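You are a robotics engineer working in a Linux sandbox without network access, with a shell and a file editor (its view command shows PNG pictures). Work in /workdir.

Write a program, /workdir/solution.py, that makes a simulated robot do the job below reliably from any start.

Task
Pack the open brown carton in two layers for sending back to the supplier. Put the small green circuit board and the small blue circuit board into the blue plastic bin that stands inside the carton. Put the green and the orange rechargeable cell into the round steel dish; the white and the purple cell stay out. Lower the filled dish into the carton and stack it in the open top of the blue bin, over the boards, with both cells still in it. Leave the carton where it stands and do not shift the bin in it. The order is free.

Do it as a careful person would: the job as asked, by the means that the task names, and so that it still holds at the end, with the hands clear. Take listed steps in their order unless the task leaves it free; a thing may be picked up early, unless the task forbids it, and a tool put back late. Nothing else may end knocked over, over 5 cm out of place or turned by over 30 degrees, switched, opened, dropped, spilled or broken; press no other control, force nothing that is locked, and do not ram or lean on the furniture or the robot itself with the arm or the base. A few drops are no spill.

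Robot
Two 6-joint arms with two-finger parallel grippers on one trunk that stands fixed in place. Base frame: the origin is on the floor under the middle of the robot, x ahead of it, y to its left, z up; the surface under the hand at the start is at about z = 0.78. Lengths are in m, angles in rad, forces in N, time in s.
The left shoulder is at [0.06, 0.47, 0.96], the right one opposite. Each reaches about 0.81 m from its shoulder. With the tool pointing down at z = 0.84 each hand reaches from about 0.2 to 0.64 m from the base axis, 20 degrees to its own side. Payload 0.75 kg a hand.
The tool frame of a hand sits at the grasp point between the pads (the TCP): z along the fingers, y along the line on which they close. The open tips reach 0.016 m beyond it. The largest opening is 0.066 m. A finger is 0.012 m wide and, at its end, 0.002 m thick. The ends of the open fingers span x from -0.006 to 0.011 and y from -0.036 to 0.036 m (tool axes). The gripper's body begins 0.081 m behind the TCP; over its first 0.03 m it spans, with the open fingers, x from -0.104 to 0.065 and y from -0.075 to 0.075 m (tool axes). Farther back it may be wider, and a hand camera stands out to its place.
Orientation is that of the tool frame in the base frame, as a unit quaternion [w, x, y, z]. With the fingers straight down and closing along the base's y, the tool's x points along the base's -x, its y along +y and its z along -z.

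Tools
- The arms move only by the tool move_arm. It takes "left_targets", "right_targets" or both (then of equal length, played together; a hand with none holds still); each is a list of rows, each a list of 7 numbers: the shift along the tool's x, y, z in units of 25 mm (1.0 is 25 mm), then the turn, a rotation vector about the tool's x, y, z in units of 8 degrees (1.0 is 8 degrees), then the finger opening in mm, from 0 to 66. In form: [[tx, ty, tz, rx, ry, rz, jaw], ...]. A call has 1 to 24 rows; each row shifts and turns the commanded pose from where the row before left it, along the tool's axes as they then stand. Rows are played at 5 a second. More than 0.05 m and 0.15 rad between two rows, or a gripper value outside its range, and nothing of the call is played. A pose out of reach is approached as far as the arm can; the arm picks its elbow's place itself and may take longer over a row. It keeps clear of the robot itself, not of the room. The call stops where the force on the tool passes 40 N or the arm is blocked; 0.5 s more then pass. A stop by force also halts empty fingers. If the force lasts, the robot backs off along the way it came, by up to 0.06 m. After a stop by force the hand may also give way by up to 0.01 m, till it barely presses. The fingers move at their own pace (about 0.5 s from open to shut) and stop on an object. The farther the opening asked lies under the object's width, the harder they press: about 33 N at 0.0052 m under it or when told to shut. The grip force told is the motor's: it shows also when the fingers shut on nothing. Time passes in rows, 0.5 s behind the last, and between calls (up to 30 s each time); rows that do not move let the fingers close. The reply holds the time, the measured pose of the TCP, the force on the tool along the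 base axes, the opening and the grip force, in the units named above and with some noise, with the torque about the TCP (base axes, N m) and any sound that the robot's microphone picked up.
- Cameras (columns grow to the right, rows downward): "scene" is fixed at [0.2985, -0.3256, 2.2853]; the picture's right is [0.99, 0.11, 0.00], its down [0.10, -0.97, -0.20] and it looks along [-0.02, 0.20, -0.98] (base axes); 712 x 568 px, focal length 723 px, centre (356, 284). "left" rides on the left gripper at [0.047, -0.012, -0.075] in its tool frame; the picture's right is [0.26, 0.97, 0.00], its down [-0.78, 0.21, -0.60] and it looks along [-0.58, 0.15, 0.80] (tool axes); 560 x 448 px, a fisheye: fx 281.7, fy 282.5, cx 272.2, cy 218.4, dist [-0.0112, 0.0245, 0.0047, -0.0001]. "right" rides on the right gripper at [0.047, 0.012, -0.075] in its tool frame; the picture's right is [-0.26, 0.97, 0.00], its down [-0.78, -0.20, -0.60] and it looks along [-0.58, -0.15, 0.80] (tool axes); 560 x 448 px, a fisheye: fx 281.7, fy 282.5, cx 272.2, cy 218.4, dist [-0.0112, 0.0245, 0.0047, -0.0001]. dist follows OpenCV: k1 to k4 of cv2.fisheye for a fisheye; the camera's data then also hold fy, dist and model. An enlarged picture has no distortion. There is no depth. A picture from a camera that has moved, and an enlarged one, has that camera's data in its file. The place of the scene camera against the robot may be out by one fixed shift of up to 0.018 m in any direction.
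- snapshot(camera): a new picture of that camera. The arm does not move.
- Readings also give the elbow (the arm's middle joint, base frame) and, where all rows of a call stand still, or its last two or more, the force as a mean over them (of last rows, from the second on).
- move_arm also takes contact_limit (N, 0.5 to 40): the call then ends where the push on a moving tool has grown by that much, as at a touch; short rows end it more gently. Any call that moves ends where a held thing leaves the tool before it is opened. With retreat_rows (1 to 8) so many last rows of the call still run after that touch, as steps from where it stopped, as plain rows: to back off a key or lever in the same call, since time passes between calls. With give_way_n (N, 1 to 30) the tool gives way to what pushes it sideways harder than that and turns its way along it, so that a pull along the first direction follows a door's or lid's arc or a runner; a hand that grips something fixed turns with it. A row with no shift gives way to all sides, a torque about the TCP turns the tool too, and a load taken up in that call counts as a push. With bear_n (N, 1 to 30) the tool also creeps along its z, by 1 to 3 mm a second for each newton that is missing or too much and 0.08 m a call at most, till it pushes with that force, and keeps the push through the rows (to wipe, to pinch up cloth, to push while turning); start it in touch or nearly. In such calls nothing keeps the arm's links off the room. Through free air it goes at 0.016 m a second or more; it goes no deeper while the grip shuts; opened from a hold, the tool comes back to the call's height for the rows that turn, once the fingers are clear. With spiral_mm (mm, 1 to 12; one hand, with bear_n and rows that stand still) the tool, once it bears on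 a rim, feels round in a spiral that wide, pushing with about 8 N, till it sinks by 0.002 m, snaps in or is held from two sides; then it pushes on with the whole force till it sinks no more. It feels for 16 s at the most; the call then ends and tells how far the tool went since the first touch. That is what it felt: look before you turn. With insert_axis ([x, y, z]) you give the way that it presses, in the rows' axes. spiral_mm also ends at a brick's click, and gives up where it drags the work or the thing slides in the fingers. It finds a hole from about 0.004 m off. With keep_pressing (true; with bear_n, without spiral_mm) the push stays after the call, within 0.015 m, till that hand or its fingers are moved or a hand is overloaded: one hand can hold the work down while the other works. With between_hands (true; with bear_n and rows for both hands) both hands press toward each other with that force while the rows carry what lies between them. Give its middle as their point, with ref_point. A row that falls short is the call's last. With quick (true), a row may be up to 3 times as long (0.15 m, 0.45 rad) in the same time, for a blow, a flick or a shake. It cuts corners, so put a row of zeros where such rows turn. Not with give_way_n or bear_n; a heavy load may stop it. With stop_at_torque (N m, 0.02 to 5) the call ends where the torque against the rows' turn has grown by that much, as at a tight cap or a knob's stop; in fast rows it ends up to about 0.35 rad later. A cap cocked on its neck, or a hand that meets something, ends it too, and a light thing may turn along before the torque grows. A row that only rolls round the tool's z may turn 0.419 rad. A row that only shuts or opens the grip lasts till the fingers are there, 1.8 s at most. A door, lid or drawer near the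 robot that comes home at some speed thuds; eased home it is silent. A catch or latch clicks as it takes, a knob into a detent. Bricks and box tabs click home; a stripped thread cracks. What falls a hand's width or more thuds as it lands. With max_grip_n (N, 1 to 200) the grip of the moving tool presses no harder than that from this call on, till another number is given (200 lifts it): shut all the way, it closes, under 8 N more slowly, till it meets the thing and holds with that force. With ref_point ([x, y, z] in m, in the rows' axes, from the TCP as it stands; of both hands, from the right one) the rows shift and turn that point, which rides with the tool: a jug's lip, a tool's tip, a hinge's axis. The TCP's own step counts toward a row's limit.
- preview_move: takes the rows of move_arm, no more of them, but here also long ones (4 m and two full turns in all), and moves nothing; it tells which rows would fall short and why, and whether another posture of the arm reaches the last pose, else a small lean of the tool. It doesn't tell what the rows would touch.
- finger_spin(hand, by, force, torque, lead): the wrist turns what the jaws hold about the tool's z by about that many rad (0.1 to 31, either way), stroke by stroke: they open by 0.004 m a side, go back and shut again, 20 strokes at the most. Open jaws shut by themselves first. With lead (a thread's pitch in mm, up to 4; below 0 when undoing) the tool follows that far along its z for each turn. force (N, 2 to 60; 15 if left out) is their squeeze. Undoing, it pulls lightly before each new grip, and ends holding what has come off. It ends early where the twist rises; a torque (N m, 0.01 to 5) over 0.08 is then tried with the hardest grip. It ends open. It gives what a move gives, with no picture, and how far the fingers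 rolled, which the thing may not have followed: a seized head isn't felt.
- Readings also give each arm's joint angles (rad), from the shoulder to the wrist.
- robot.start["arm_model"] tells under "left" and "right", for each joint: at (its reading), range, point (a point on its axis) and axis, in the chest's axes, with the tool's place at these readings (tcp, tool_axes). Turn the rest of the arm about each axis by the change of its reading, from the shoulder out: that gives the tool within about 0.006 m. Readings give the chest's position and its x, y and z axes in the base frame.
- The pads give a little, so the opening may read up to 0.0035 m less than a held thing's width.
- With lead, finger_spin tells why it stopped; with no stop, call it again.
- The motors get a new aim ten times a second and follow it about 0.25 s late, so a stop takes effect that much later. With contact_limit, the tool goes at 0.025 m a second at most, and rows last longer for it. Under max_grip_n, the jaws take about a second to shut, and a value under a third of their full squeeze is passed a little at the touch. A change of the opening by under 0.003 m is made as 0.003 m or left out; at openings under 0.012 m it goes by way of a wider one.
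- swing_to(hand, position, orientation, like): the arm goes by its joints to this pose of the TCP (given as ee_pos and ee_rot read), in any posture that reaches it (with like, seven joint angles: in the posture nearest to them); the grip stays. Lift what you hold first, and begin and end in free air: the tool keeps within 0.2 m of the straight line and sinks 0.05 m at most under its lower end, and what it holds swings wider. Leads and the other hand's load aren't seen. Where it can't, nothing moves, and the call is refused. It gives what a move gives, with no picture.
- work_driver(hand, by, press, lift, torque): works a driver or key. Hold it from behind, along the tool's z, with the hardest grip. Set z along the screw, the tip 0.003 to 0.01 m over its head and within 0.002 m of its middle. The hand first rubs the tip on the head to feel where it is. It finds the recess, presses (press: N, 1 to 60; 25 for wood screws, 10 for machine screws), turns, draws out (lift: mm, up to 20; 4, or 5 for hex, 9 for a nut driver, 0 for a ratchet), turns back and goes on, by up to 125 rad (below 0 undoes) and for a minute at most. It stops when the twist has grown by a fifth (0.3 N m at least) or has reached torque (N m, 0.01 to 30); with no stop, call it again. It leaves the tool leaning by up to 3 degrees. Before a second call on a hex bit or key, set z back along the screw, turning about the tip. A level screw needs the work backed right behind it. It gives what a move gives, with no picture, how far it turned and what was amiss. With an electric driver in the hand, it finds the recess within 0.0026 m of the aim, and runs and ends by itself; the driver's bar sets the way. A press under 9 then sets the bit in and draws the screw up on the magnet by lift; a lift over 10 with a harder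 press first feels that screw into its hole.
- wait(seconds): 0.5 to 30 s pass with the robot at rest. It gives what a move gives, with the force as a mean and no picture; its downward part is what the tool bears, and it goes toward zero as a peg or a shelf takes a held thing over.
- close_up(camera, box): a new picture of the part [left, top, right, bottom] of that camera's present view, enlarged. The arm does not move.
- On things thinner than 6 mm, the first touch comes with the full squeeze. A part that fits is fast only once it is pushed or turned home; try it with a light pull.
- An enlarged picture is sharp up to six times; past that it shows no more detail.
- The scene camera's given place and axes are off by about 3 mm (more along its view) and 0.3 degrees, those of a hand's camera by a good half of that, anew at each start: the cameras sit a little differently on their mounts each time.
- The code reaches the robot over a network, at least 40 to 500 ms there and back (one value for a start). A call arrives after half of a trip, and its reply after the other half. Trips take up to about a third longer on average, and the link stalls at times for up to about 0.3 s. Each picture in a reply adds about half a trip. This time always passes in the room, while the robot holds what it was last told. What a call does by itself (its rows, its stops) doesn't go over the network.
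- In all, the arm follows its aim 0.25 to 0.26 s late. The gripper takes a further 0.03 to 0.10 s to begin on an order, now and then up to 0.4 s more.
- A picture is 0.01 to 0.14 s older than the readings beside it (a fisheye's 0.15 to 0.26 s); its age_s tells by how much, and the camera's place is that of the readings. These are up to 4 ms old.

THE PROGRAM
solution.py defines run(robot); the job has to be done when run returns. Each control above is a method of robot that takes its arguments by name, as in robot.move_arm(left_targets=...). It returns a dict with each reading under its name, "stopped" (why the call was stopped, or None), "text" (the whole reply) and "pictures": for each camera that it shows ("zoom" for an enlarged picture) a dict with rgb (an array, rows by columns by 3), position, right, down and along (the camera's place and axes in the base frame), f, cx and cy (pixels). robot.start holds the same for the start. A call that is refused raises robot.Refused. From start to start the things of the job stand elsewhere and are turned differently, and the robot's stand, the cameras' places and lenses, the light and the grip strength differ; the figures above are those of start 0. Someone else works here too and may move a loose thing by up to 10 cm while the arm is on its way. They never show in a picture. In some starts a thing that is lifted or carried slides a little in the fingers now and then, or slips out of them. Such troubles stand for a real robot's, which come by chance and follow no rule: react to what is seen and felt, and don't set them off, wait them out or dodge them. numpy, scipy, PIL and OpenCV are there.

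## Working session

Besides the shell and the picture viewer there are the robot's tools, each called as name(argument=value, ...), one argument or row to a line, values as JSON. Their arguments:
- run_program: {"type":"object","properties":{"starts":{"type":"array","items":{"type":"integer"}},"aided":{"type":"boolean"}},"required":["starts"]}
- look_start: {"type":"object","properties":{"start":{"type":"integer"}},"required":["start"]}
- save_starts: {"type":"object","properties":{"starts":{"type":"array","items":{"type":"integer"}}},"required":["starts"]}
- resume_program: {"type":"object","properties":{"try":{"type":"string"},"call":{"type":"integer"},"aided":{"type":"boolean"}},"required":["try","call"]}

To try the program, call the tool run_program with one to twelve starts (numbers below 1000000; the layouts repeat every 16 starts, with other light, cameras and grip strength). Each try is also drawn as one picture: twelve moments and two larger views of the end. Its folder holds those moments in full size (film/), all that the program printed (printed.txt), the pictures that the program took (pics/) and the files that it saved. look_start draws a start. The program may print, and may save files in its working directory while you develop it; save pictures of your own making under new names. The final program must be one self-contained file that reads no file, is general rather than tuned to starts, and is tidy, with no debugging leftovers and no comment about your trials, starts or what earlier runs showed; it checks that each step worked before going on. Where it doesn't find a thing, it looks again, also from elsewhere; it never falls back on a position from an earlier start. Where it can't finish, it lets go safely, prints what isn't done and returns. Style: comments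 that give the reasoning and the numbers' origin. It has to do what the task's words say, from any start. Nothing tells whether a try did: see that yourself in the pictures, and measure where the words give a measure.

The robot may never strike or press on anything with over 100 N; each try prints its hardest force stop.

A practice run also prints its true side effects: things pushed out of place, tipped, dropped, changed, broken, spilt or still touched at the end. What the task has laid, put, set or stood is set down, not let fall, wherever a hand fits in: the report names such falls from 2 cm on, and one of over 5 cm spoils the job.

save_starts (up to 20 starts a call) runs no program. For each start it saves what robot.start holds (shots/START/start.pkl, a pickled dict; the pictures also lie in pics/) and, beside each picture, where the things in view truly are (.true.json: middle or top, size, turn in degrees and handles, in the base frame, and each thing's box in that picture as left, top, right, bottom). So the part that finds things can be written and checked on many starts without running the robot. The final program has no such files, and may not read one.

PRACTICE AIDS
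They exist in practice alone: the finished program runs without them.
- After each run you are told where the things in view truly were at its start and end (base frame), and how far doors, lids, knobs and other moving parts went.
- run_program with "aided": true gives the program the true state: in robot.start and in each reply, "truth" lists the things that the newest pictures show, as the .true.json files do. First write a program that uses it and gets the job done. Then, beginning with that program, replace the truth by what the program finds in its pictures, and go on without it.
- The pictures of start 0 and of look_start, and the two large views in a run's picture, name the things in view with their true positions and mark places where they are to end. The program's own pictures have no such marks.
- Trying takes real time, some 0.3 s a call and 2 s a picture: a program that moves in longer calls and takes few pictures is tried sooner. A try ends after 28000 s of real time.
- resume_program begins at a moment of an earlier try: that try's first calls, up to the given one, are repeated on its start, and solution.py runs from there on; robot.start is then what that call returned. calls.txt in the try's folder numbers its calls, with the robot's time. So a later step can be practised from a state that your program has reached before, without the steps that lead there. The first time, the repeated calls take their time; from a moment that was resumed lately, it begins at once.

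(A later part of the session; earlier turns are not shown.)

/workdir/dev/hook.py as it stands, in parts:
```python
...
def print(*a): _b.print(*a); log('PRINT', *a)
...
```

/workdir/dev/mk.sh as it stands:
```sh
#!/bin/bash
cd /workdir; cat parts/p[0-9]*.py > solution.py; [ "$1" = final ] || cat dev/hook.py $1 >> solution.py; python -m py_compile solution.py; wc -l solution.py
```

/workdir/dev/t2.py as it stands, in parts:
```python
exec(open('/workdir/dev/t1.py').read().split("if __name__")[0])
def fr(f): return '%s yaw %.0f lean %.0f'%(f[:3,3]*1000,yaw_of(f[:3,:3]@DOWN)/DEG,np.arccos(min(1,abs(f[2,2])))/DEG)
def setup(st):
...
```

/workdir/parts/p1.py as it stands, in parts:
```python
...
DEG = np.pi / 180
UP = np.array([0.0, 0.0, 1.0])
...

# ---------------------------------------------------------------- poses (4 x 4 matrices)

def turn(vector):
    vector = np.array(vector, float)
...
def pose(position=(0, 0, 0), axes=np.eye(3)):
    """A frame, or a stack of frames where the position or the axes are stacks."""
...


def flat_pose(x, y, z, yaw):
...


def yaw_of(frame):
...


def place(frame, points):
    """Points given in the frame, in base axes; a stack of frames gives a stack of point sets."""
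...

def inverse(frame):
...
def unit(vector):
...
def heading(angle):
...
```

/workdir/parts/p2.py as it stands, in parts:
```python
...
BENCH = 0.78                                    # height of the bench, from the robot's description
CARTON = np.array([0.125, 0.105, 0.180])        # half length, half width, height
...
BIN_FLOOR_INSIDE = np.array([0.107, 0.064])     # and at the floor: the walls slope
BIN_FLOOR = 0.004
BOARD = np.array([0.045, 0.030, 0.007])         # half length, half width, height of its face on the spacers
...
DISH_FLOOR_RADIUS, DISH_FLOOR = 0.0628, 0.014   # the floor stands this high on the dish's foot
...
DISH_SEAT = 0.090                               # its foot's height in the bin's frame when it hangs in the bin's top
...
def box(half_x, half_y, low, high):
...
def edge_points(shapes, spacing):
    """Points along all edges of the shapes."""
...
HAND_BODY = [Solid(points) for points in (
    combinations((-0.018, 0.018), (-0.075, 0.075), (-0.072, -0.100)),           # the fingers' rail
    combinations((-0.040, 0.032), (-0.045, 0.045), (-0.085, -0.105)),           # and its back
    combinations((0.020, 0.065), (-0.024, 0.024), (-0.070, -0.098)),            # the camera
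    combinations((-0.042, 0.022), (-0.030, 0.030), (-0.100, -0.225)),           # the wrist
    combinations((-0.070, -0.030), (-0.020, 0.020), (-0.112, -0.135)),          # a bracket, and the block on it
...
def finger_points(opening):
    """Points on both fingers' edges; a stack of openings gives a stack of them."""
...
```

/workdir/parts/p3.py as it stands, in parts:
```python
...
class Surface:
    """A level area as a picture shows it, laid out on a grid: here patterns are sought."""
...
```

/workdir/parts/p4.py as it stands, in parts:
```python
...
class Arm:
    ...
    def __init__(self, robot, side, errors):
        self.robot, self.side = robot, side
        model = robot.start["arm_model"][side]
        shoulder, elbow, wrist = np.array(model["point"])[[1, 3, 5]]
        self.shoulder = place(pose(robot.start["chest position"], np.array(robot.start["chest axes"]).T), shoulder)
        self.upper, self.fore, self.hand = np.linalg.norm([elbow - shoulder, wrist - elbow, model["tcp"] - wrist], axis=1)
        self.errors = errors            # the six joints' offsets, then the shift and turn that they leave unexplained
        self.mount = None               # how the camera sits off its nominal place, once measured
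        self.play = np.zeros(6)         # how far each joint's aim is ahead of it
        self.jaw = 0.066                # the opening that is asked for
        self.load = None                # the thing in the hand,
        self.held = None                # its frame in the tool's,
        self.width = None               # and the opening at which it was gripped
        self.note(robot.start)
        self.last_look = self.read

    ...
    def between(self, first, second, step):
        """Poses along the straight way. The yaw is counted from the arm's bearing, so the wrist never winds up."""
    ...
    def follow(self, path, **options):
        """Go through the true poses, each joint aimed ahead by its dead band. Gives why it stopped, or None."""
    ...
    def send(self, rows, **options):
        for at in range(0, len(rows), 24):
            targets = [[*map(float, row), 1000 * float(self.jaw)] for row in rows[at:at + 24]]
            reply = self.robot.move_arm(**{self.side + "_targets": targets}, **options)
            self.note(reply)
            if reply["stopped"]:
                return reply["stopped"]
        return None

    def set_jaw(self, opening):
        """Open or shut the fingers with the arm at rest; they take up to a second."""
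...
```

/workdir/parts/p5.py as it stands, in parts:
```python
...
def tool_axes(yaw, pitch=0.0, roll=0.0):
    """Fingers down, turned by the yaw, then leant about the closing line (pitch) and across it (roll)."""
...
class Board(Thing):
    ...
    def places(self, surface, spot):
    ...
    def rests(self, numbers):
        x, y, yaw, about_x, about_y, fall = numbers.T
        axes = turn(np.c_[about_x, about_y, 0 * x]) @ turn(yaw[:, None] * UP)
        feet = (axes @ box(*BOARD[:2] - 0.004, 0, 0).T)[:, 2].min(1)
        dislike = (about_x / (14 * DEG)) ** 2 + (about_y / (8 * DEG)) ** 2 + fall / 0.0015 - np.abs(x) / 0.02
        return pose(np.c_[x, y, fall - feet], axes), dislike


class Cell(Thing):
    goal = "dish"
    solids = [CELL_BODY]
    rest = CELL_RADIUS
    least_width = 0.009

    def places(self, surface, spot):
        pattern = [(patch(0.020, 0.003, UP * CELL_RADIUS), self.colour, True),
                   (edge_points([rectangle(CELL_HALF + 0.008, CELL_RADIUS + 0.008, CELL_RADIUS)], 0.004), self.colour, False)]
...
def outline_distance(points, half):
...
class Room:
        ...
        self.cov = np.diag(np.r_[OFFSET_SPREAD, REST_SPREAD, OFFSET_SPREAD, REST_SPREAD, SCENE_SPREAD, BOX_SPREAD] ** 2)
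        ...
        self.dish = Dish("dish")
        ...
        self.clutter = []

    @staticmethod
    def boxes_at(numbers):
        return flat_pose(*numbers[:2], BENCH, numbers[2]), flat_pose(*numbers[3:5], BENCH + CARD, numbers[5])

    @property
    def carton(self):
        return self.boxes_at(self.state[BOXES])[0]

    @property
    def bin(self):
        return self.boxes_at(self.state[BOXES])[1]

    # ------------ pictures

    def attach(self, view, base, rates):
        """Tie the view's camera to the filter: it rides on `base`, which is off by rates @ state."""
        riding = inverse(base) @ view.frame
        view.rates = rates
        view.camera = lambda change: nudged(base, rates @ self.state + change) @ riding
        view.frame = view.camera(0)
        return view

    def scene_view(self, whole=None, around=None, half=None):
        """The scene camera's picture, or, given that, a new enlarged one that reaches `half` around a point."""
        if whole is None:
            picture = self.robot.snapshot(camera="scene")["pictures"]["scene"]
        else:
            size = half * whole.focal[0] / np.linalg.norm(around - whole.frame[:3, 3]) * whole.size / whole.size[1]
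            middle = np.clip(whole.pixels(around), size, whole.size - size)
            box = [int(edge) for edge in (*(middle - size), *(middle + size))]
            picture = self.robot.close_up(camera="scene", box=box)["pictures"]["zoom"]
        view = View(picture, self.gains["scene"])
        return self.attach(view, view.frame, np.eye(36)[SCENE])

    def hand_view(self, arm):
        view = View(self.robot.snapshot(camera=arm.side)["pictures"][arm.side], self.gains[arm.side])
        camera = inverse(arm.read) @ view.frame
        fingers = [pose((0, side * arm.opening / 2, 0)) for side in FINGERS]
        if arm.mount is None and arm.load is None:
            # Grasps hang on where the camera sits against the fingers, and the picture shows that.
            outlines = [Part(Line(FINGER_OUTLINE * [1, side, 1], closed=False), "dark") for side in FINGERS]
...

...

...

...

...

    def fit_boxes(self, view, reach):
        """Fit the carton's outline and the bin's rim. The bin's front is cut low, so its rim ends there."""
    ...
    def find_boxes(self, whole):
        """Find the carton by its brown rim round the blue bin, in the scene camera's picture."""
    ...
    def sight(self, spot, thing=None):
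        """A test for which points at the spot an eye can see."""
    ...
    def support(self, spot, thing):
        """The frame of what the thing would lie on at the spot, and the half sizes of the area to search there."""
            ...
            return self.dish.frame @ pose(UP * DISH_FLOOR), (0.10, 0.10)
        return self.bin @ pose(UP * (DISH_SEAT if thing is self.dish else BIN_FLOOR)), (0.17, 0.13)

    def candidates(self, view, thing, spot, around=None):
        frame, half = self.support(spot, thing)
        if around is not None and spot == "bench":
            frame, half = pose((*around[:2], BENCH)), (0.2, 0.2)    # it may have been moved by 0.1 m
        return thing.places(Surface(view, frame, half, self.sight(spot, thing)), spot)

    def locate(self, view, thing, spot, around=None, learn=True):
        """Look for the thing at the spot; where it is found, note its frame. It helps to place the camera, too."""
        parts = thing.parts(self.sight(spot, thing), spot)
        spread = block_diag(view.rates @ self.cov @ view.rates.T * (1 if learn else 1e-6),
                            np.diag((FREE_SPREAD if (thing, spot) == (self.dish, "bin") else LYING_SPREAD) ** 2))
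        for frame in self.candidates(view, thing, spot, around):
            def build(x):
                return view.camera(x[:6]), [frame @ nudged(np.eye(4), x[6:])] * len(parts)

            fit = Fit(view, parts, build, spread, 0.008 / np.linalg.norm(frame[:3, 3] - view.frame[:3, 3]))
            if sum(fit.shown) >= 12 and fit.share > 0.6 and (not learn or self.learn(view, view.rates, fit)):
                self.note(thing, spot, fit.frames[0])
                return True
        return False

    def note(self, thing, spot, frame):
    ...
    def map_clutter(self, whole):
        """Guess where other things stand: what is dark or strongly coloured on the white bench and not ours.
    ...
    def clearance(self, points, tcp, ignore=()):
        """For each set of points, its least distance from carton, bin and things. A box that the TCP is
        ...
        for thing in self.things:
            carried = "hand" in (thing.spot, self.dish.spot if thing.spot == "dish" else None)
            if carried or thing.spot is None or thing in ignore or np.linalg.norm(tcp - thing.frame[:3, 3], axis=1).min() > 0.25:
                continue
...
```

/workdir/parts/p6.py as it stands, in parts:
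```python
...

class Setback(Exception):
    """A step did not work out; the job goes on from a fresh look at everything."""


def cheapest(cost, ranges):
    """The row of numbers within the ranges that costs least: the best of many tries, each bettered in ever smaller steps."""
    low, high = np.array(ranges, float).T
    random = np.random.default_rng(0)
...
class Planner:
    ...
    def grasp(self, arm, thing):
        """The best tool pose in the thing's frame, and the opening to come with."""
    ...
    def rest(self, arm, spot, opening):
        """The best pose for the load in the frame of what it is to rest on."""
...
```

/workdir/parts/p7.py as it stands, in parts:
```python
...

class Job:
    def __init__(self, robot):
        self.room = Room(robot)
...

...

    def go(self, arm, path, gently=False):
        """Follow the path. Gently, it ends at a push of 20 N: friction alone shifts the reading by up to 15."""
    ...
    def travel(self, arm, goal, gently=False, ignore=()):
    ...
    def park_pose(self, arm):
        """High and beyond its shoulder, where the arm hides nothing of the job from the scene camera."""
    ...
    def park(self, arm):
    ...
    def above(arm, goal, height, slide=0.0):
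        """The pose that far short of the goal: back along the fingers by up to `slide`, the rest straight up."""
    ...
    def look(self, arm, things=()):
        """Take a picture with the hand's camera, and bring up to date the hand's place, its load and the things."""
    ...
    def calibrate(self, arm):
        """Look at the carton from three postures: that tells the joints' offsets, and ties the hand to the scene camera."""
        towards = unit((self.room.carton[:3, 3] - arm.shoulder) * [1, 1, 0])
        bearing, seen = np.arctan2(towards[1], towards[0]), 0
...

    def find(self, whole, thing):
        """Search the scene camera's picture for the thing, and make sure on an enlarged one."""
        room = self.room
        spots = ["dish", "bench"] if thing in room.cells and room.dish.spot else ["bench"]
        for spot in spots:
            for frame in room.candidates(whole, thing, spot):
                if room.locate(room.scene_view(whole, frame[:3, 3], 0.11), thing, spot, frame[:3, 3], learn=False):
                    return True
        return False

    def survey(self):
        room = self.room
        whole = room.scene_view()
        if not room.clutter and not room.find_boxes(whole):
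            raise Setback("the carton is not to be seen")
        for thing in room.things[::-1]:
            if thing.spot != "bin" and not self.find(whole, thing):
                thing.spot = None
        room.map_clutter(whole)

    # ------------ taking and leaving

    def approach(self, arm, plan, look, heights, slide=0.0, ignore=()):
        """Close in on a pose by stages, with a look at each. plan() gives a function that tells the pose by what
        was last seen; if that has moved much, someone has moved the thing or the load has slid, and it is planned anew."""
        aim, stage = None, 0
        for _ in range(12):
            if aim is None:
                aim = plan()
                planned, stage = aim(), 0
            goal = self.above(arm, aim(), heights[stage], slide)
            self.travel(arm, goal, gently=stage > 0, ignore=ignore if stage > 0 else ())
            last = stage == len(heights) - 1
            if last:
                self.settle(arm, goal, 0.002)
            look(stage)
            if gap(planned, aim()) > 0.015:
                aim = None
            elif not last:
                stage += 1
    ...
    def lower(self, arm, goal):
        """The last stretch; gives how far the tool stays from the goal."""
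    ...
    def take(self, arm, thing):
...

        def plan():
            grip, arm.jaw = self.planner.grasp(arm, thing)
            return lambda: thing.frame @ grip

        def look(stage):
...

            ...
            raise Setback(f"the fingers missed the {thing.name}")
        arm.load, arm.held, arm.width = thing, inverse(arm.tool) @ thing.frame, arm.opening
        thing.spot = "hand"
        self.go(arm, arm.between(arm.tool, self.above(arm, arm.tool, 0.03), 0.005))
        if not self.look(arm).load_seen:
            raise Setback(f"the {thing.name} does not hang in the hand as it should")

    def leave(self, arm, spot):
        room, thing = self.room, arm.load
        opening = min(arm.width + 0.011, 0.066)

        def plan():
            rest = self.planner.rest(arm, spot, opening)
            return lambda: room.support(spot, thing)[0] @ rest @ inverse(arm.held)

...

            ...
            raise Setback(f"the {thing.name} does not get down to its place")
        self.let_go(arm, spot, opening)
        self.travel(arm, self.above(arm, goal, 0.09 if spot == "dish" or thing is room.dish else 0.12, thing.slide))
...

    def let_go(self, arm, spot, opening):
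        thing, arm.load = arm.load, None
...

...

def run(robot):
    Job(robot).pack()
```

```bash
cd /workdir; python - <<'E'
import re
p='parts/p5.py'; s=open(p).read()
old=s[s.index("        feet = (axes @ box(*BOARD[:2] - 0.004"):s.index("class Cell(Thing)")]
new='''        corners = box(*BOARD[:2], 0, 0) @ axes.swapaxes(1, 2)
        from_middle = (np.sign(x)[:, None] * (x[:, None] + corners[..., 0])).min(1)    # each keeps to its half of the bin
        dislike = (about_x / (14 * DEG)) ** 2 + (about_y / (8 * DEG)) ** 2 + fall / 0.0015 - from_middle / 0.005
        return pose(np.c_[x, y, fall - corners[..., 2].min(1)], axes), dislike


'''
s=s.replace(old,new); open(p,'w').write(s)
E
python dev/t2.py 0 1 2 3 4 5 6 7 8 9 10 11 12 13 14 15 | grep -v -e cell -e "dish \[" | cut -c1-220
```

```text
0
   green board [337.2 361.  809. ] yaw 86 lean 0 op 43 c 52 s -0.32 81@1075 62@889 | [298.  -30.9 832.1] yaw 3 lean 14 c 5 s -0.43 rest [-62.8 -11.   13. ] 14 16@1029 10@1020 0.8s
   blue board [355.6 256.2 809. ] yaw 66 lean 0 op 43 c 82 s -0.42 81@1075 82@889 | [382.6  31.5 833.4] yaw -178 lean 15 c 6 s -0.11 rest [64.2 13.7 14.5] 15 17@1030 8@1021 0.7s
1
   green board [299.8 207.7 809.6] yaw -56 lean 11 op 43 c 14 s -0.13 56@1076 18@890 | [383.7  30.2 836.2] yaw -2 lean 24 c 3 s -0.23 rest [59.1 13.5 15.4] 16 20@1033 9@1024 0.7s
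   blue board [406.1 296.9 809. ] yaw -37 lean 0 op 43 c 99 s -0.46 81@1075 103@889 | [303.  -32.5 832.4] yaw 3 lean 14 c 6 s -0.43 rest [-56.9 -13.3  12.5] 14 23@1029 9@1020 0.8s
2
   green board [282.  312.7 809. ] yaw 50 lean 0 op 43 c 71 s -0.28 81@1074 85@889 | [378.8  32.  831.7] yaw -177 lean 13 c 5 s -0.10 rest [59.  14.4 11.9] 13 22@1029 8@1019 0.8s
   blue board [411.9 310.8 809. ] yaw -103 lean 0 op 43 c 85 s -0.46 81@1075 85@889 | [297.4 -29.1 833. ] yaw 2 lean 13 c 5 s -0.43 rest [-63.3  -8.5  14.2] 13 22@1030 10@1020 0.7s
3
   green board [258.7 359.4 809. ] yaw -23 lean 0 op 43 c 63 s -0.15 81@1074 77@889 | [382.9 -23.1 832.7] yaw -175 lean 12 c 5 s -0.31 rest [36.2 -9.1 11.4] 12 20@1030 10@1020 0.9s
   blue board [350.2 246.4 809. ] yaw 82 lean 0 op 43 c 73 s -0.43 74@1075 73@889 | [297.5 -34.5 834.3] yaw 2 lean 16 c 6 s -0.43 rest [-64.1 -15.3  15.2] 16 26@1031 7@1022 0.9s
4
   green board [433.5 269.6 809. ] yaw 85 lean 0 op 43 c 38 s -0.54 47@1075 46@889 | [296.   19.9 832.2] yaw 2 lean 14 c 4 s -0.57 rest [-65.1  -9.8  13.4] 14 26@1029 9@1020 0.8s
   blue board [353.5 346.7 809. ] yaw -105 lean 0 op 43 c 73 s -0.35 81@1076 73@889 | [381.2  82.3 834.1] yaw -177 lean 16 c 6 s -0.41 rest [62.7 15.4 14.8] 16 27@1031 7@1022 0.8s
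5
   green board [289.1 375.2 809. ] yaw -11 lean 0 op 43 c 86 s -0.22 81@1073 95@889 | [296.   19.9 832.2] yaw 2 lean 14 c 4 s -0.57 rest [-65.1  -9.8  13.4] 14 23@1029 9@1020 0.8s
   blue board [447.1 420.4 809. ] yaw 132 lean 0 op 43 c 99 s -0.37 81@1076 129@889 | [381.2  82.3 834.1] yaw -177 lean 16 c 6 s -0.41 rest [62.7 15.4 14.8] 16 17@1031 7@1022 0.9s
6
   green board [254.2 243.3 809. ] yaw -54 lean 0 op 43 c 31 s -0.32 52@1075 31@889 | [378.9  32.  832.9] yaw -176 lean 15 c 6 s -0.09 rest [60.1 15.3 13.4] 15 19@1030 8@1020 0.9s
   blue board [430.9 262.8 809. ] yaw 83 lean 0 op 43 c 88 s -0.54 81@1075 88@889 | [300.1 -32.2 834.9] yaw 3 lean 14 c 7 s -0.43 rest [-60.9 -12.5  15.8] 14 27@1032 10@1022 0.9s
7
   green board [278.7 292.8 809. ] yaw -62 lean 0 op 43 c 24 s -0.29 47@1075 24@889 | [296.   19.9 832.2] yaw 2 lean 14 c 4 s -0.57 rest [-65.1  -9.8  13.4] 14 22@1029 9@1020 0.8s
   blue board [449.6 323.4 809. ] yaw 92 lean 0 op 43 c 99 s -0.52 81@1075 101@889 | [381.2  82.3 834.1] yaw -177 lean 16 c 6 s -0.41 rest [62.7 15.4 14.8] 16 19@1031 7@1022 0.8s
8
   green board [338.8 337.1 809. ] yaw -147 lean 0 op 43 c 80 s -0.33 81@1077 95@889 | [298.  -30.9 832.1] yaw 3 lean 14 c 5 s -0.43 rest [-62.8 -11.   13. ] 14 21@1029 10@1020 0.9s
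   blue board [434.5 192.3 809. ] yaw 75 lean 0 op 43 c 17 s -0.58 19@1076 17@889 | [382.   31.7 833.3] yaw -178 lean 15 c 6 s -0.12 rest [63.5 14.  14.4] 15 17@1030 8@1021 0.9s
9
   green board [256.6 409.3 809.2] yaw 102 lean 3 op 43 c 59 s -0.09 81@1076 74@889 | [304.3  21.6 830.7] yaw 3 lean 11 c 4 s -0.55 rest [-54.6  -8.4  11. ] 12 16@1028 9@1019 0.8s
   blue board [414.1 334.  809. ] yaw 16 lean 0 op 43 c 99 s -0.45 81@1075 101@889 | [382.7  82.4 832.2] yaw -177 lean 14 c 4 s -0.43 rest [64.4 14.6 13.4] 14 21@1029 8@1020 0.8s
10
   green board [287.3 291.8 809. ] yaw -96 lean 0 op 43 c 20 s -0.30 45@1075 20@889 | [348.4  18.  834.2] yaw 2 lean 15 c 6 s -0.47 rest [-62.9 -12.   15.4] 15 20@1031 10@1022 0.9s
   blue board [483.9 338.4 809. ] yaw 62 lean 0 op 43 c 99 s -0.58 81@1075 113@889 | [431.3  81.1 833.2] yaw -179 lean 15 c 6 s -0.21 rest [62.2 13.4 14. ] 15 20@1030 8@1021 0.9s
11
   green board [321.9 275.4 809. ] yaw -46 lean 0 op 43 c 65 s -0.36 81@1075 69@889 | [378.9  32.  832.9] yaw -176 lean 15 c 6 s -0.09 rest [60.1 15.3 13.4] 15 22@1030 8@1020 0.8s
   blue board [446.6 327.  809. ] yaw -8 lean 0 op 43 c 99 s -0.51 81@1075 129@889 | [296.6  26.  835.6] yaw 5 lean 15 c 6 s -0.25 rest [-37.2  15.2  13.6] 15 29@1033 8@1023 0.8s
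12
   green board [316.5 390.9 809. ] yaw 99 lean 0 op 43 c 99 s -0.28 81@1075 129@889 | [296.   19.9 832.2] yaw 2 lean 14 c 4 s -0.57 rest [-65.1  -9.8  13.4] 14 17@1029 9@1020 0.8s
   blue board [448.2 244.6 809. ] yaw 90 lean 0 op 43 c 22 s -0.59 24@1076 22@889 | [384.   79.7 832.8] yaw -177 lean 15 c 4 s -0.41 rest [65.7 11.9 14. ] 15 22@1030 9@1020 0.8s
13
   green board [277.6 382.5 809. ] yaw -5 lean 0 op 43 c 80 s -0.17 81@1073 89@889 | [295.   69.1 832.3] yaw 1 lean 14 c 3 s -0.55 rest [-66.   -9.8  13.8] 14 24@1029 9@1020 0.8s
   blue board [414.1 375.6 809. ] yaw -22 lean 0 op 43 c 93 s -0.43 81@1074 93@889 | [380.3 130.7 832.7] yaw -177 lean 14 c 6 s -0.55 rest [61.4 13.4 13.5] 14 18@1030 9@1020 0.8s
14
   green board [367.4 346.4 809. ] yaw -15 lean 0 op 43 c 93 s -0.37 81@1074 107@889 | [300.3  26.1 833.9] yaw 5 lean 14 c 6 s -0.27 rest [-32.1  14.8  12.2] 14 29@1031 8@1021 0.9s
   blue board [396.3 202.  809. ] yaw 113 lean 0 op 43 c 27 s -0.15 28@1076 27@889 | [381.6  31.  833.1] yaw -177 lean 15 c 5 s -0.10 rest [63.  13.6 14. ] 15 25@1030 9@1021 1.0s
15
   green board [294.5 344.6 809. ] yaw 85 lean 0 op 43 c 69 s -0.28 74@1074 73@889 | [383.3 130.4 832.7] yaw -177 lean 15 c 5 s -0.55 rest [65.  12.6 13.9] 15 28@1030 10@1020 1.0s
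   blue board [422.  442.7 809. ] yaw -4 lean 0 op 43 c 99 s -0.42 81@1073 129@889 | [297.8 126.  835.1] yaw 5 lean 15 c 6 s -0.61 rest [-34.9  15.4  13.1] 15 23@1032 7@1030 0.8s/workdir/dev/t2.py:21: RuntimeWarning: invalid value encountered in arccos
  out+=['|',fr(g),'c %.0f s %.2f'%(P.clearances(arm,g[None],arm.width+.011)[0][0]*1000,arm.strain(g)),'rest',rest[:3,3]*1000,'%.0f'%(np.arccos(rest[2,2])/DEG)]
```

```bash
cd /workdir; python - <<'E'
p='parts/p5.py'; s=open(p).read()
s=s.replace("fall / 0.0015 - from_middle / 0.005","fall / 0.0015 + np.maximum(0.012 - from_middle, 0) / 0.003")
open(p,'w').write(s)
E
cat > dev/t3.py <<'E'
exec(open('/workdir/dev/t2.py').read().split("if __name__")[0])
job=setup(int(sys.argv[1])); room=job.room; P=job.planner; arm=room.arms[0]
for t in room.boards:
    grip,arm.jaw=P.grasp(arm,t); arm.load,arm.held,arm.width=t,inverse(grip),.025; t.spot='hand'
    sup=room.support('bin',t)[0]; rest=P.rest(arm,'bin',.036); g=sup@rest@grip
    print(t.name,fr(g),rest[:3,3]*1000,np.arccos(rest[2,2])/DEG)
    for name,pts in [('b%d'%i,edge_points([b],0.012)) for i,b in enumerate(HAND_BODY)]+[('fing',finger_points(.036)),('load',place(arm.held,t.points))]:
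        w=place(g,pts); d=room.clearance(w[:,None],np.tile(g[:3,3],(len(w),1))); i=d.argmin()
        print('   ',name,'%.1f'%(d[i]*1000),'tool',pts[i]*1000,'bin',place(inverse(room.bin),w[i])*1000)
    room.note(t,t.goal,sup@flat_pose(*rest[:2,3],t.rest,yaw_of(rest))); arm.load=None
E
python dev/t3.py 0;  python dev/t3.py 3
```

```text
Traceback (most recent call last):
  File "/workdir/dev/t3.py", line 1, in <module>
    exec(open('/workdir/dev/t2.py').read().split("if __name__")[0])
    ~~~~^^^^^^^^^^^^^^^^^^^^^^^^^^^^^^^^^^^^^^^^^^^^^^^^^^^^^^^^^^^
  File "<string>", line 1
    exec(open('/workdir/dev/t1.py').read().split("
                                                 ^
SyntaxError: unterminated string literal (detected at line 1)
Traceback (most recent call last):
  File "/workdir/dev/t3.py", line 1, in <module>
    exec(open('/workdir/dev/t2.py').read().split("if __name__")[0])
    ~~~~^^^^^^^^^^^^^^^^^^^^^^^^^^^^^^^^^^^^^^^^^^^^^^^^^^^^^^^^^^^
  File "<string>", line 1
    exec(open('/workdir/dev/t1.py').read().split("
                                                 ^
SyntaxError: unterminated string literal (detected at line 1)
```

```bash
cd /workdir; sed -i '1s/.*/exec(open("\/workdir\/dev\/t2.py").read().rsplit("if __name__",1)[0])/' dev/t3.py; python dev/t3.py 0;  python dev/t3.py 3
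```

```text
green board [311.7 -32.1 831.4] yaw 4 lean 13 [-46.8 -13.8  10.6] 12.790746504933267
    b0 6.2 tool [-18.  -63.5 -72. ] bin [-10.5 -75.2 131.2]
    b1 22.4 tool [-40. -45. -85.] bin [ 11.7 -54.3 139.3]
    b2 11.3 tool [ 65.  24. -70.] bin [-93.9   9.8 111.9]
    b3 43.4 tool [ -42.  -30. -100.] bin [ 14.  -36.4 150.6]
    b4 58.7 tool [ -70.  -20. -112.] bin [ 42.2 -24.  159.4]
    b5 27.2 tool [-109.7   23.  -101.3] bin [ 81.4  15.6 138.6]
    fing 6.6 tool [-16. -41. -30.] bin [-13.5 -62.5  85.3]
    load 7.7 tool [-14.4 -22.8  29. ] bin [-16.6 -57.7  23.8]
blue board [373.1  31.1 832. ] yaw -176 lean 13 [52.9 14.5 11.9] 13.327969614917926
    b0 6.0 tool [-18.  -63.5 -72. ] bin [ 11.9  75.5 131. ]
    b1 21.5 tool [-40. -45. -85.] bin [-10.6  54.6 138.2]
    b2 8.9 tool [ 65.  24. -70.] bin [ 96.3  -9.1 114.9]
    b3 42.6 tool [ -42.  -30. -100.] bin [-13.2  36.6 149.4]
    b4 57.2 tool [ -70.  -20. -112.] bin [-41.7  24.1 157.1]
    b5 26.7 tool [-113.3   23.  -108.7] bin [-84.1 -17.2 141.6]
    fing 6.2 tool [-16. -41. -30.] bin [16.8 63.  85.3]
    load 7.1 tool [-14.4 -22.8  29. ] bin [22.2 58.3 24. ]
green board [293.7  24.8 835. ] yaw 6 lean 14 [-40.9  13.3  13.3] 14.258089436931725
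    b0 6.3 tool [-18.   63.5 -72. ] bin [-16.3  76.9 131.3]
    b1 19.0 tool [-40.  45. -85.] bin [  7.3  56.8 137. ]
    b2 6.3 tool [ 65.  -14.4 -70. ] bin [-98.7  -1.3 124.9]
    b3 39.8 tool [ -42.   30. -100.] bin [ 11.5  39.1 148.2]
    b4 52.4 tool [ -70.   20. -112.] bin [ 40.9  27.7 153.9]
    b5 24.2 tool [-113.3  -23.  -108.7] bin [ 83.3 -12.4 135.8]
    fing 5.8 tool [-16.  41. -30.] bin [-24.2  63.4  86.3]
    load 7.1 tool [-37.7  22.8  28.8] bin [-11.1  58.2  22.5]
blue board [368.5  29.  832.6] yaw 178 lean 13 [47.2 10.7 12.9] 13.223874901814172
    b0 5.7 tool [-18.  -63.5 -72. ] bin [ 10.3  76.8 130.7]
    b1 18.2 tool [-40. -45. -85.] bin [-14.3  58.3 137.6]
    b2 15.5 tool [ 65. -24. -70.] bin [ 89.7  30.6 127.3]
    b3 38.8 tool [ -42.  -30. -100.] bin [-19.   40.9 148.8]
    b4 50.7 tool [ -70.  -20. -112.] bin [-48.8  31.4 156.1]
    b5 16.7 tool [-109.7   23.  -101.3] bin [-90.4  -4.3 133.2]
    fing 5.8 tool [-16. -41. -30.] bin [14.8 63.3 85.2]
    load 7.9 tool [-14.4 -22.8  29. ] bin [21.  57.5 24. ]
```

```bash
cd /workdir; dev/mk.sh
```

```text
1399 solution.py
```

run_program(
  starts=[0],
  aided=true,
)

```text
start 0: the program ran to its end; ended at 35 s after 30 calls; force stops 0; side effects: none; picture: runs/010_start0/film.png
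truly, at the start (base frame, m): green relay board middle [0.314, 0.347, 0.791], turned -4.0 degrees; repair bin middle [0.34, -0.001, 0.846], turned -86.0 degrees; burnt blue relay board middle [0.329, 0.251, 0.791], turned -24.0 degrees; green rechargeable cell middle [0.43, -0.322, 0.787], turned 18.0 degrees; screw dish top [0.271, -0.313, 0.794], turned -88.0 degrees; orange rechargeable cell middle [0.44, -0.437, 0.787], turned 31.0 degrees; steel parts dish middle [0.271, -0.313, 0.801], turned -88.0 degrees; open carton middle [0.34, 0.0, 0.87], turned -3.0 degrees; large blue capacitor middle [0.53, 0.17, 0.822], turned -90.0 degrees; power transistor middle [0.506, 0.02, 0.782], turned -90.0 degrees; yellow capacitor discharger middle [0.541, 0.085, 0.788], turned -90.0 degrees; white rechargeable cell middle [0.58, -0.29, 0.787], turned -90.0 degrees; flux brush middle [0.495, -0.453, 0.784], turned -90.0 degrees; power transistor middle [0.536, 0.02, 0.782], turned -90.0 degrees; purple rechargeable cell middle [0.58, -0.33, 0.787], turned -90.0 degrees; power transistor middle [0.566, 0.02, 0.782], turned -90.0 degrees
truly, at the end (base frame, m): green relay board middle [0.281, 0.415, 0.791], turned 1.0 degrees; repair bin middle [0.34, -0.001, 0.846], turned -86.0 degrees; burnt blue relay board middle [0.329, 0.251, 0.791], turned -24.0 degrees; green rechargeable cell middle [0.43, -0.322, 0.787], turned 18.0 degrees; screw dish top [0.271, -0.313, 0.794], turned -88.0 degrees; orange rechargeable cell middle [0.44, -0.437, 0.787], turned 31.0 degrees; steel parts dish middle [0.271, -0.313, 0.801], turned -88.0 degrees; large blue capacitor middle [0.53, 0.17, 0.822], turned -90.0 degrees; soldering iron stand middle [0.575, 0.49, 0.808], turned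 -90.0 degrees; soldering iron cord middle [0.637, 0.399, 0.786]; soldering iron middle [0.586, 0.49, 0.823], turned -90.0 degrees; red probe lead middle [0.337, 0.684, 0.787]; yellow capacitor discharger middle [0.541, 0.085, 0.788], turned -90.0 degrees; black probe lead middle [0.36, 0.711, 0.79]; open carton middle [0.34, 0.0, 0.87], turned -3.0 degrees; power transistor middle [0.506, 0.02, 0.782], turned -90.0 degrees
truly, parts that move: multimeter dial turns from 0 (shut) to 120 (open) degrees: 0 at the start, 0 to 0 on the way, 0 at the end; test fan rotor turns from 0 (shut) to 360 (open) degrees: 0 at the start, 0 to 0 on the way, 0 at the end
Setback: the green board is not where it was
```

```bash
cd /workdir; cat runs/010_start0/log.txt | cut -c1-230; ls runs/010_start0/pics
```

```text
  7.3 #5   locate dish bench True ['325:0.91'] [ 253.3 -316.1  780.1] yaw 1 tilt 0.0 true [ 271. -313.  801.] yaw -88.0 tilt 0 z [0.78, 0.822]
  7.3 #6   locate orange cell dish False ['9:1.00', '9:1.00', '16:0.00']  true [ 440. -437.  787.] yaw 31.0 tilt 0 z [0.78, 0.794]
  7.3 #7   locate orange cell dish False ['10:1.00', '10:1.00', '17:0.00']  true [ 440. -437.  787.] yaw 31.0 tilt 0 z [0.78, 0.794]
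  7.3 #8   locate orange cell dish False ['10:0.90', '10:0.80', '8:0.88']  true [ 440. -437.  787.] yaw 31.0 tilt 0 z [0.78, 0.794]
  7.3 #9   locate orange cell bench True ['53:0.83'] [ 422.5 -440.3  787. ] yaw -59 tilt 0.0 true [ 440. -437.  787.] yaw 31.0 tilt 0 z [0.78, 0.794]
  7.3 #10   locate green cell dish False ['18:0.00', '13:0.00', '17:0.00']  true [ 430. -322.  787.] yaw 18.0 tilt 0 z [0.78, 0.794]
  7.3 #11   locate green cell dish False ['10:0.00', '9:0.00', '17:0.00']  true [ 430. -322.  787.] yaw 18.0 tilt 0 z [0.78, 0.794]
  7.3 #12   locate green cell dish False ['20:0.00', '11:0.00', '17:0.00']  true [ 430. -322.  787.] yaw 18.0 tilt 0 z [0.78, 0.794]
  7.3 #13   locate green cell bench True ['53:0.83'] [ 412.3 -325.1  787. ] yaw -72 tilt 0.0 true [ 430. -322.  787.] yaw 18.0 tilt 0 z [0.78, 0.794]
  7.3 #14   locate blue board bench True ['112:1.00'] [310.7 248.7 780. ] yaw -24 tilt 0.1 true [329. 251. 791.] yaw -24.0 tilt 0 z [0.78, 0.802]
  7.3 #15   locate green board bench True ['112:1.00'] [295.6 344.8 780. ] yaw -4 tilt 0.1 true [314. 347. 791.] yaw -4.0 tilt 0 z [0.78, 0.802]
 17.6 #17 look left [ 214.8  189.4 1034.8] yaw 119 tilt 1.0 open 65.9 off [0. 0. 0. 0. 0. 0.] [-0.9  0.7 -0.7]
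 17.6 #17   boxes True ['137:0.92'] [328.2  -1.6   0.9 328.2  -3.    3.9]
 19.8 #19 look left [ 368.2  192.  1036.8] yaw 78 tilt 14.8 open 65.9 off [-0.5  0.   0.2  1.4  2.  -1.1] []
 19.8 #19   boxes True ['146:0.93'] [329.2  -1.1   0.9 329.3  -2.5   3.9]
 22.9 #21 look left [ 165.4   61.2 1028.4] yaw 159 tilt 8.2 open 65.9 off [-0.9 -0.1  0.3  1.7  1.9 -1.6] []
 22.9 #21   boxes True ['192:0.96'] [329.7  -0.2   0.9 329.7  -1.5   3.9]
 22.9 #23   locate green board bench True ['112:1.00'] [304.  346.6 780. ] yaw -4 tilt 0.2 true [314. 347. 791.] yaw -4.0 tilt 0 z [0.78, 0.802]
 22.9 #23 plan take the green board [327.1 360.8 808.9] yaw -94 tilt 0.1 open 43 clear [54.1 70. ] strain -0.26
 28.4 #25 look left [321.5 363.5 894.5] yaw -93 tilt 1.0 open 42.9 off [-0.8 -0.   0.1  1.7  2.1 -1.4] []
 28.4 #25   boxes False ['0:0.00'] [329.7  -0.2   0.9 329.7  -1.5   3.9]
 28.4 #25   locate green board bench True ['63:1.00'] [305.  347.  779.9] yaw -4 tilt 0.0 true [314. 347. 791.] yaw -4.0 tilt 0 z [0.78, 0.802]
 34.9 #30 look left [327.8 360.3 837.9] yaw -93 tilt 0.2 open 42.9 off [-0.8 -0.   0.   1.7  2.2 -1.5] []
 34.9 #30   boxes False ['0:0.00'] [329.4  -0.1   0.9 329.4  -1.4   3.9]
 34.9 #30   locate green board bench False ['44:0.11', '57:0.26', '36:0.03']  true [281. 415. 791.] yaw 1.0 tilt 0 z [0.78, 0.802]
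 34.9 #30 PRINT Setback: the green board is not where it was
000_left.json
000_left.png
000_right.json
000_right.png
000_scene.json
000_scene.png
004_scene.json
004_scene.png
005_zoom.json
005_zoom.png
006_zoom.json
006_zoom.png
007_zoom.json
007_zoom.png
008_zoom.json
008_zoom.png
009_zoom.json
009_zoom.png
010_zoom.json
010_zoom.png
011_zoom.json
011_zoom.png
012_zoom.json
012_zoom.png
013_zoom.json
013_zoom.png
014_zoom.json
014_zoom.png
015_zoom.json
015_zoom.png
016_zoom.json
016_zoom.png
019_left.json
019_left.png
022_left.json
022_left.png
024_left.json
024_left.png
025_scene.json
025_scene.png
026_zoom.json
026_zoom.png
029_left.json
029_left.png
035_left.json
035_left.png
```

View /workdir/runs/010_start0/film.png

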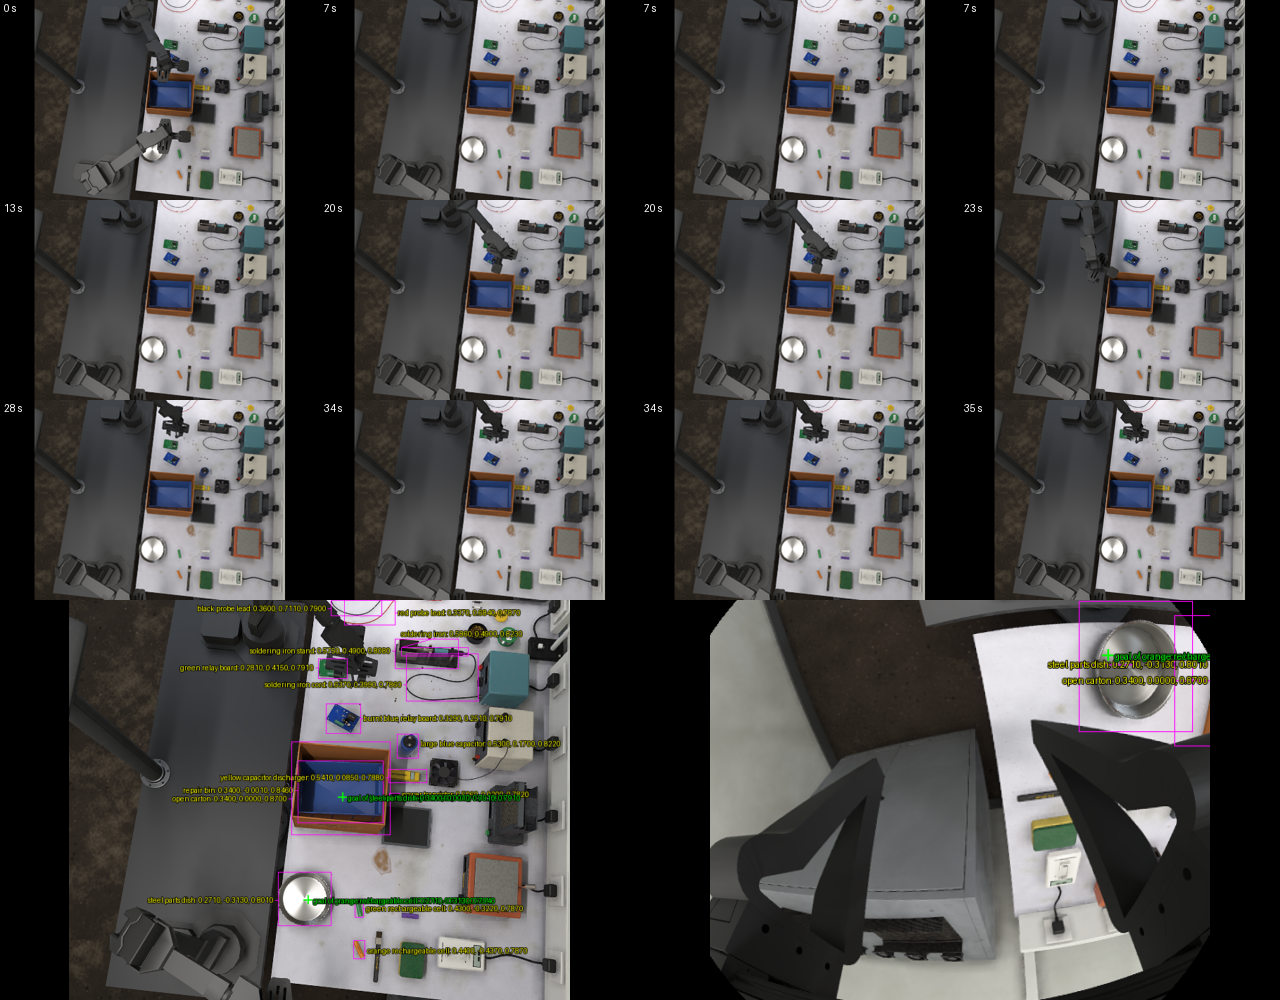

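```bash
cd /workdir; python - <<'E'
def sub(p,old,new):
    s=open(p).read(); assert s.count(old)==1,(p,old,s.count(old)); open(p,'w').write(s.replace(old,new))
sub('parts/p6.py','''class Setback(Exception):
    """A step did not work out; the job goes on from a fresh look at everything."""


''','')
sub('parts/p1.py','''

# ---------------------------------------------------------------- poses''','''

class Setback(Exception):
    """A step did not work out; the job goes on from a fresh look at everything."""


# ---------------------------------------------------------------- poses''')
sub('parts/p4.py','''            reply = self.robot.move_arm(**{self.side + "_targets": targets}, **options)
''','''            try:
                reply = self.robot.move_arm(**{self.side + "_targets": targets}, **options)
            except self.robot.Refused as refusal:
                raise Setback(f"a move was refused: {refusal}")
''')
sub('parts/p4.py','''        self.width = None               # and the opening at which it was gripped
''','''        self.width = None               # the opening at which it was gripped,
        self.taken = None               # and from which spot, with which pose of the tool
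''')
sub('parts/p5.py','''        return self.bin @ pose(UP * (DISH_SEAT if thing is self.dish else BIN_FLOOR)), (0.17, 0.13)
''','''        return self.bin @ pose(UP * (DISH_SEAT if thing is self.dish else BIN_FLOOR)), (0.17, 0.13)

    def lies_in(self, spot, frame):
        """Whether a thing's middle at that frame is within the spot's walls."""
        if spot == "dish":
            return np.linalg.norm(place(inverse(self.dish.frame), frame[:3, 3])[:2]) < DISH_FLOOR_RADIUS
        if spot == "bin":
            return outline_distance(place(inverse(self.bin), frame[:3, 3]), BIN_FLOOR_INSIDE) < 0
        return outline_distance(place(inverse(self.carton), frame[:3, 3]), CARTON) > 0

    def spots(self, thing):
        """Where the thing may be, the likeliest first."""
        spots = ["bench", "bin"] + (["dish"] if thing in self.cells and self.dish.spot else [])
        return sorted(spots, key=lambda spot: spot != thing.spot)

    def done(self, thing):
        if thing is not self.dish or thing.spot != "bin":
            return thing.spot == thing.goal
        # Seated, the dish hangs by its sloping wall on the bin's two long sides.
        seat = inverse(self.support("bin", thing)[0]) @ thing.frame
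        return seat[2, 2] > np.cos(8 * DEG) and (np.abs(seat[:3, 3]) < [0.03, 0.012, 0.01]).all()
''')
sub('parts/p5.py','''        return thing.places(Surface(view, frame, half, self.sight(spot, thing)), spot)
''','''        places = thing.places(Surface(view, frame, half, self.sight(spot, thing)), spot)
        return [frame for frame in places if self.lies_in(spot, frame)]
''')
s=open('parts/p7.py').read()
a=s.index("    def find(self, whole, thing):"); b=s.index("    # ------------ taking and leaving")
s=s[:a]+'''    def find(self, whole, thing):
        """Search the scene camera's picture for the thing, and make sure on an enlarged one."""
        room = self.room
        return any(room.locate(room.scene_view(whole, frame[:3, 3], 0.11), thing, spot, frame[:3, 3], learn=False)
                   for spot in room.spots(thing) for frame in room.candidates(whole, thing, spot))

    def survey(self):
        """With the arms out of the way, see where everything is now."""
        room = self.room
        for arm in room.arms:
            self.park(arm)
        whole = room.scene_view()
        if not room.clutter or min(room.fit_boxes(whole, 0.006)[1].found) < 0.5:
            if not room.find_boxes(whole):
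                raise Setback("the carton is not to be seen")
        for thing in [room.dish] + room.cells + room.boards:
            covered = thing in room.boards and thing.spot == room.dish.spot == "bin"
            if not covered and not room.carried(thing) and not self.find(whole, thing):
                thing.spot = None
        room.map_clutter(whole)

    def search(self, thing):
        """Look for a thing that the scene camera doesn't show, with the hands' cameras: into the carton, behind it and about the bench."""
        room = self.room
        for arm in sorted(room.arms, key=lambda arm: thing.frame is not None and np.linalg.norm(arm.shoulder - thing.frame[:3, 3])):
            self.calibrate(arm)
            to_carton = room.carton[:3, 3] - arm.shoulder
            inwards = np.sign(to_carton[1])
            stands = [(np.arctan2(to_carton[1], to_carton[0]), np.linalg.norm(to_carton[:2]) - back) for back in (0.05, 0.25)]
            for bearing, out in stands + [(inwards * angle * DEG, 0.28) for angle in (25, 0, -25)]:
                position = (arm.shoulder + out * heading(bearing)) * [1, 1, 0] + UP * (BENCH + CARTON[2] + 0.06)
                self.travel(arm, self.above(arm, pose(position, tool_axes(bearing)), 0))
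                view = self.look(arm)
                if any(room.locate(view, thing, spot, position) for spot in room.spots(thing)):
                    return self.park(arm)
            self.park(arm)
        raise Setback(f"the {thing.name} is not to be seen")

'''+s[b:]
s=s.replace('''        towards = unit((self.room.carton''','''        if arm in self.calibrated:
            return
        towards = unit((self.room.carton''')
s=s.replace('''        arm.load, arm.held, arm.width = thing, inverse(arm.tool) @ thing.frame, arm.opening
''','''        arm.load, arm.held, arm.width, arm.taken = thing, inverse(arm.tool) @ thing.frame, arm.opening, (thing.spot, arm.tool)
''')
s=s.replace('''        if not self.look(arm).load_seen:
            raise Setback''','''        if not self.look(arm).load_seen:
            self.put_back(arm)
            raise Setback''')
s=s.replace('''        opening = min(arm.width + 0.011, 0.066)

        def plan():
            rest = self.planner.rest(arm, spot, opening)''','''
        def plan():
            rest = self.planner.rest(arm, spot, self.release_opening(arm))''')
s=s.replace("self.let_go(arm, spot, opening)","self.let_go(arm, spot)")
a=s.index("    def let_go(self"); b=s.index("def run(robot)")
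s=s[:a]+'''    @staticmethod
    def release_opening(arm):
        """The pads give by 3.5 mm, so this frees the thing by nearly 4 mm a side."""
        return min(arm.opening + 0.011, 0.066)

    def let_go(self, arm, spot):
        thing, arm.load = arm.load, None
        self.room.note(thing, spot, arm.tool @ arm.held)
        arm.set_jaw(self.release_opening(arm))
        self.go(arm, arm.between(arm.tool, self.above(arm, arm.tool, 0.03, thing.slide), 0.005))

    def put_back(self, arm):
        """Set the load down where it was taken from."""
        spot, tool = arm.taken
        self.travel(arm, self.above(arm, tool, 0.03))
        self.lower(arm, tool)
        self.let_go(arm, spot)

    # ------------ the whole

    def move(self, thing):
        """Bring the thing to its goal, with the nearer hand or the one that already holds it."""
        room = self.room
        if thing.spot is None:
            self.search(thing)
        if thing.goal == "dish" and room.dish.spot is None:
            self.search(room.dish)
        if room.done(thing):
            return
        arm = min(room.arms, key=lambda arm: (arm.load is not thing, np.linalg.norm(arm.shoulder - thing.frame[:3, 3])))
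        if arm not in self.calibrated:
            self.calibrate(arm)
            self.survey()       # the scene camera's place is now known better
            return
        if arm.load is None:
            self.take(arm, thing)
        self.leave(arm, thing.goal)

    def pack(self):
        """Boards, cells, dish; the dish only when all else is done, since it closes the bin."""
        room = self.room
        for arm in room.arms:       # the hands start well above everything
            arm.follow(arm.between(arm.tool, self.park_pose(arm), 0.03))
        setbacks = dict.fromkeys(room.things + [None], 0)
        while setbacks[None] < TRIES:
            thing = None
            try:
                self.survey()
                waiting = [thing for thing in room.things if not room.done(thing)]
                ready = [thing for thing in waiting if setbacks[thing] < TRIES and (thing is not room.dish or len(waiting) == 1)]
                if not ready:
                    break
                thing = min(ready, key=lambda thing: thing.spot != "hand")
                self.move(thing)
            except Setback as setback:
                print("Setback:", setback)
                setbacks[thing] += 1
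                self.recover(keep=setbacks[thing] % 2 == 1 and setbacks[thing] < TRIES)
        for thing in room.things:
            if not room.done(thing):
                print(f"Not done: the {thing.name} is not in its place in the {thing.goal}.")

    def recover(self, keep):
        """Free the hands and lift them. A load may be kept for a second go at setting it down."""
        for arm in self.room.arms:
            try:
                if arm.load is None and arm.jaw == 0:
                    arm.set_jaw(self.release_opening(arm))
                if arm.load is not None and not keep:
                    self.put_back(arm)
                self.park(arm)
            except Setback as setback:
                print("Setback:", setback)
                arm.follow(arm.between(arm.tool, self.above(arm, arm.tool, 0.03), 0.005))


'''+s[b:]
s=s.replace('''class Job:
''','''TRIES = 6       # so many setbacks with one thing, and it is given up


class Job:
''')
open('parts/p7.py','w').write(s)
sub('parts/p5.py','''            carried = "hand" in (thing.spot, self.dish.spot if thing.spot == "dish" else None)
            if carried or thing.spot''','''            if self.carried(thing) or thing.spot''')
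sub('parts/p5.py','''    def done(self, thing):''','''    def carried(self, thing):
        return thing.spot == "hand" or (thing.spot == "dish" and self.dish.spot == "hand")

    def done(self, thing):''')
E
dev/mk.sh
```

```text
1495 solution.py
```

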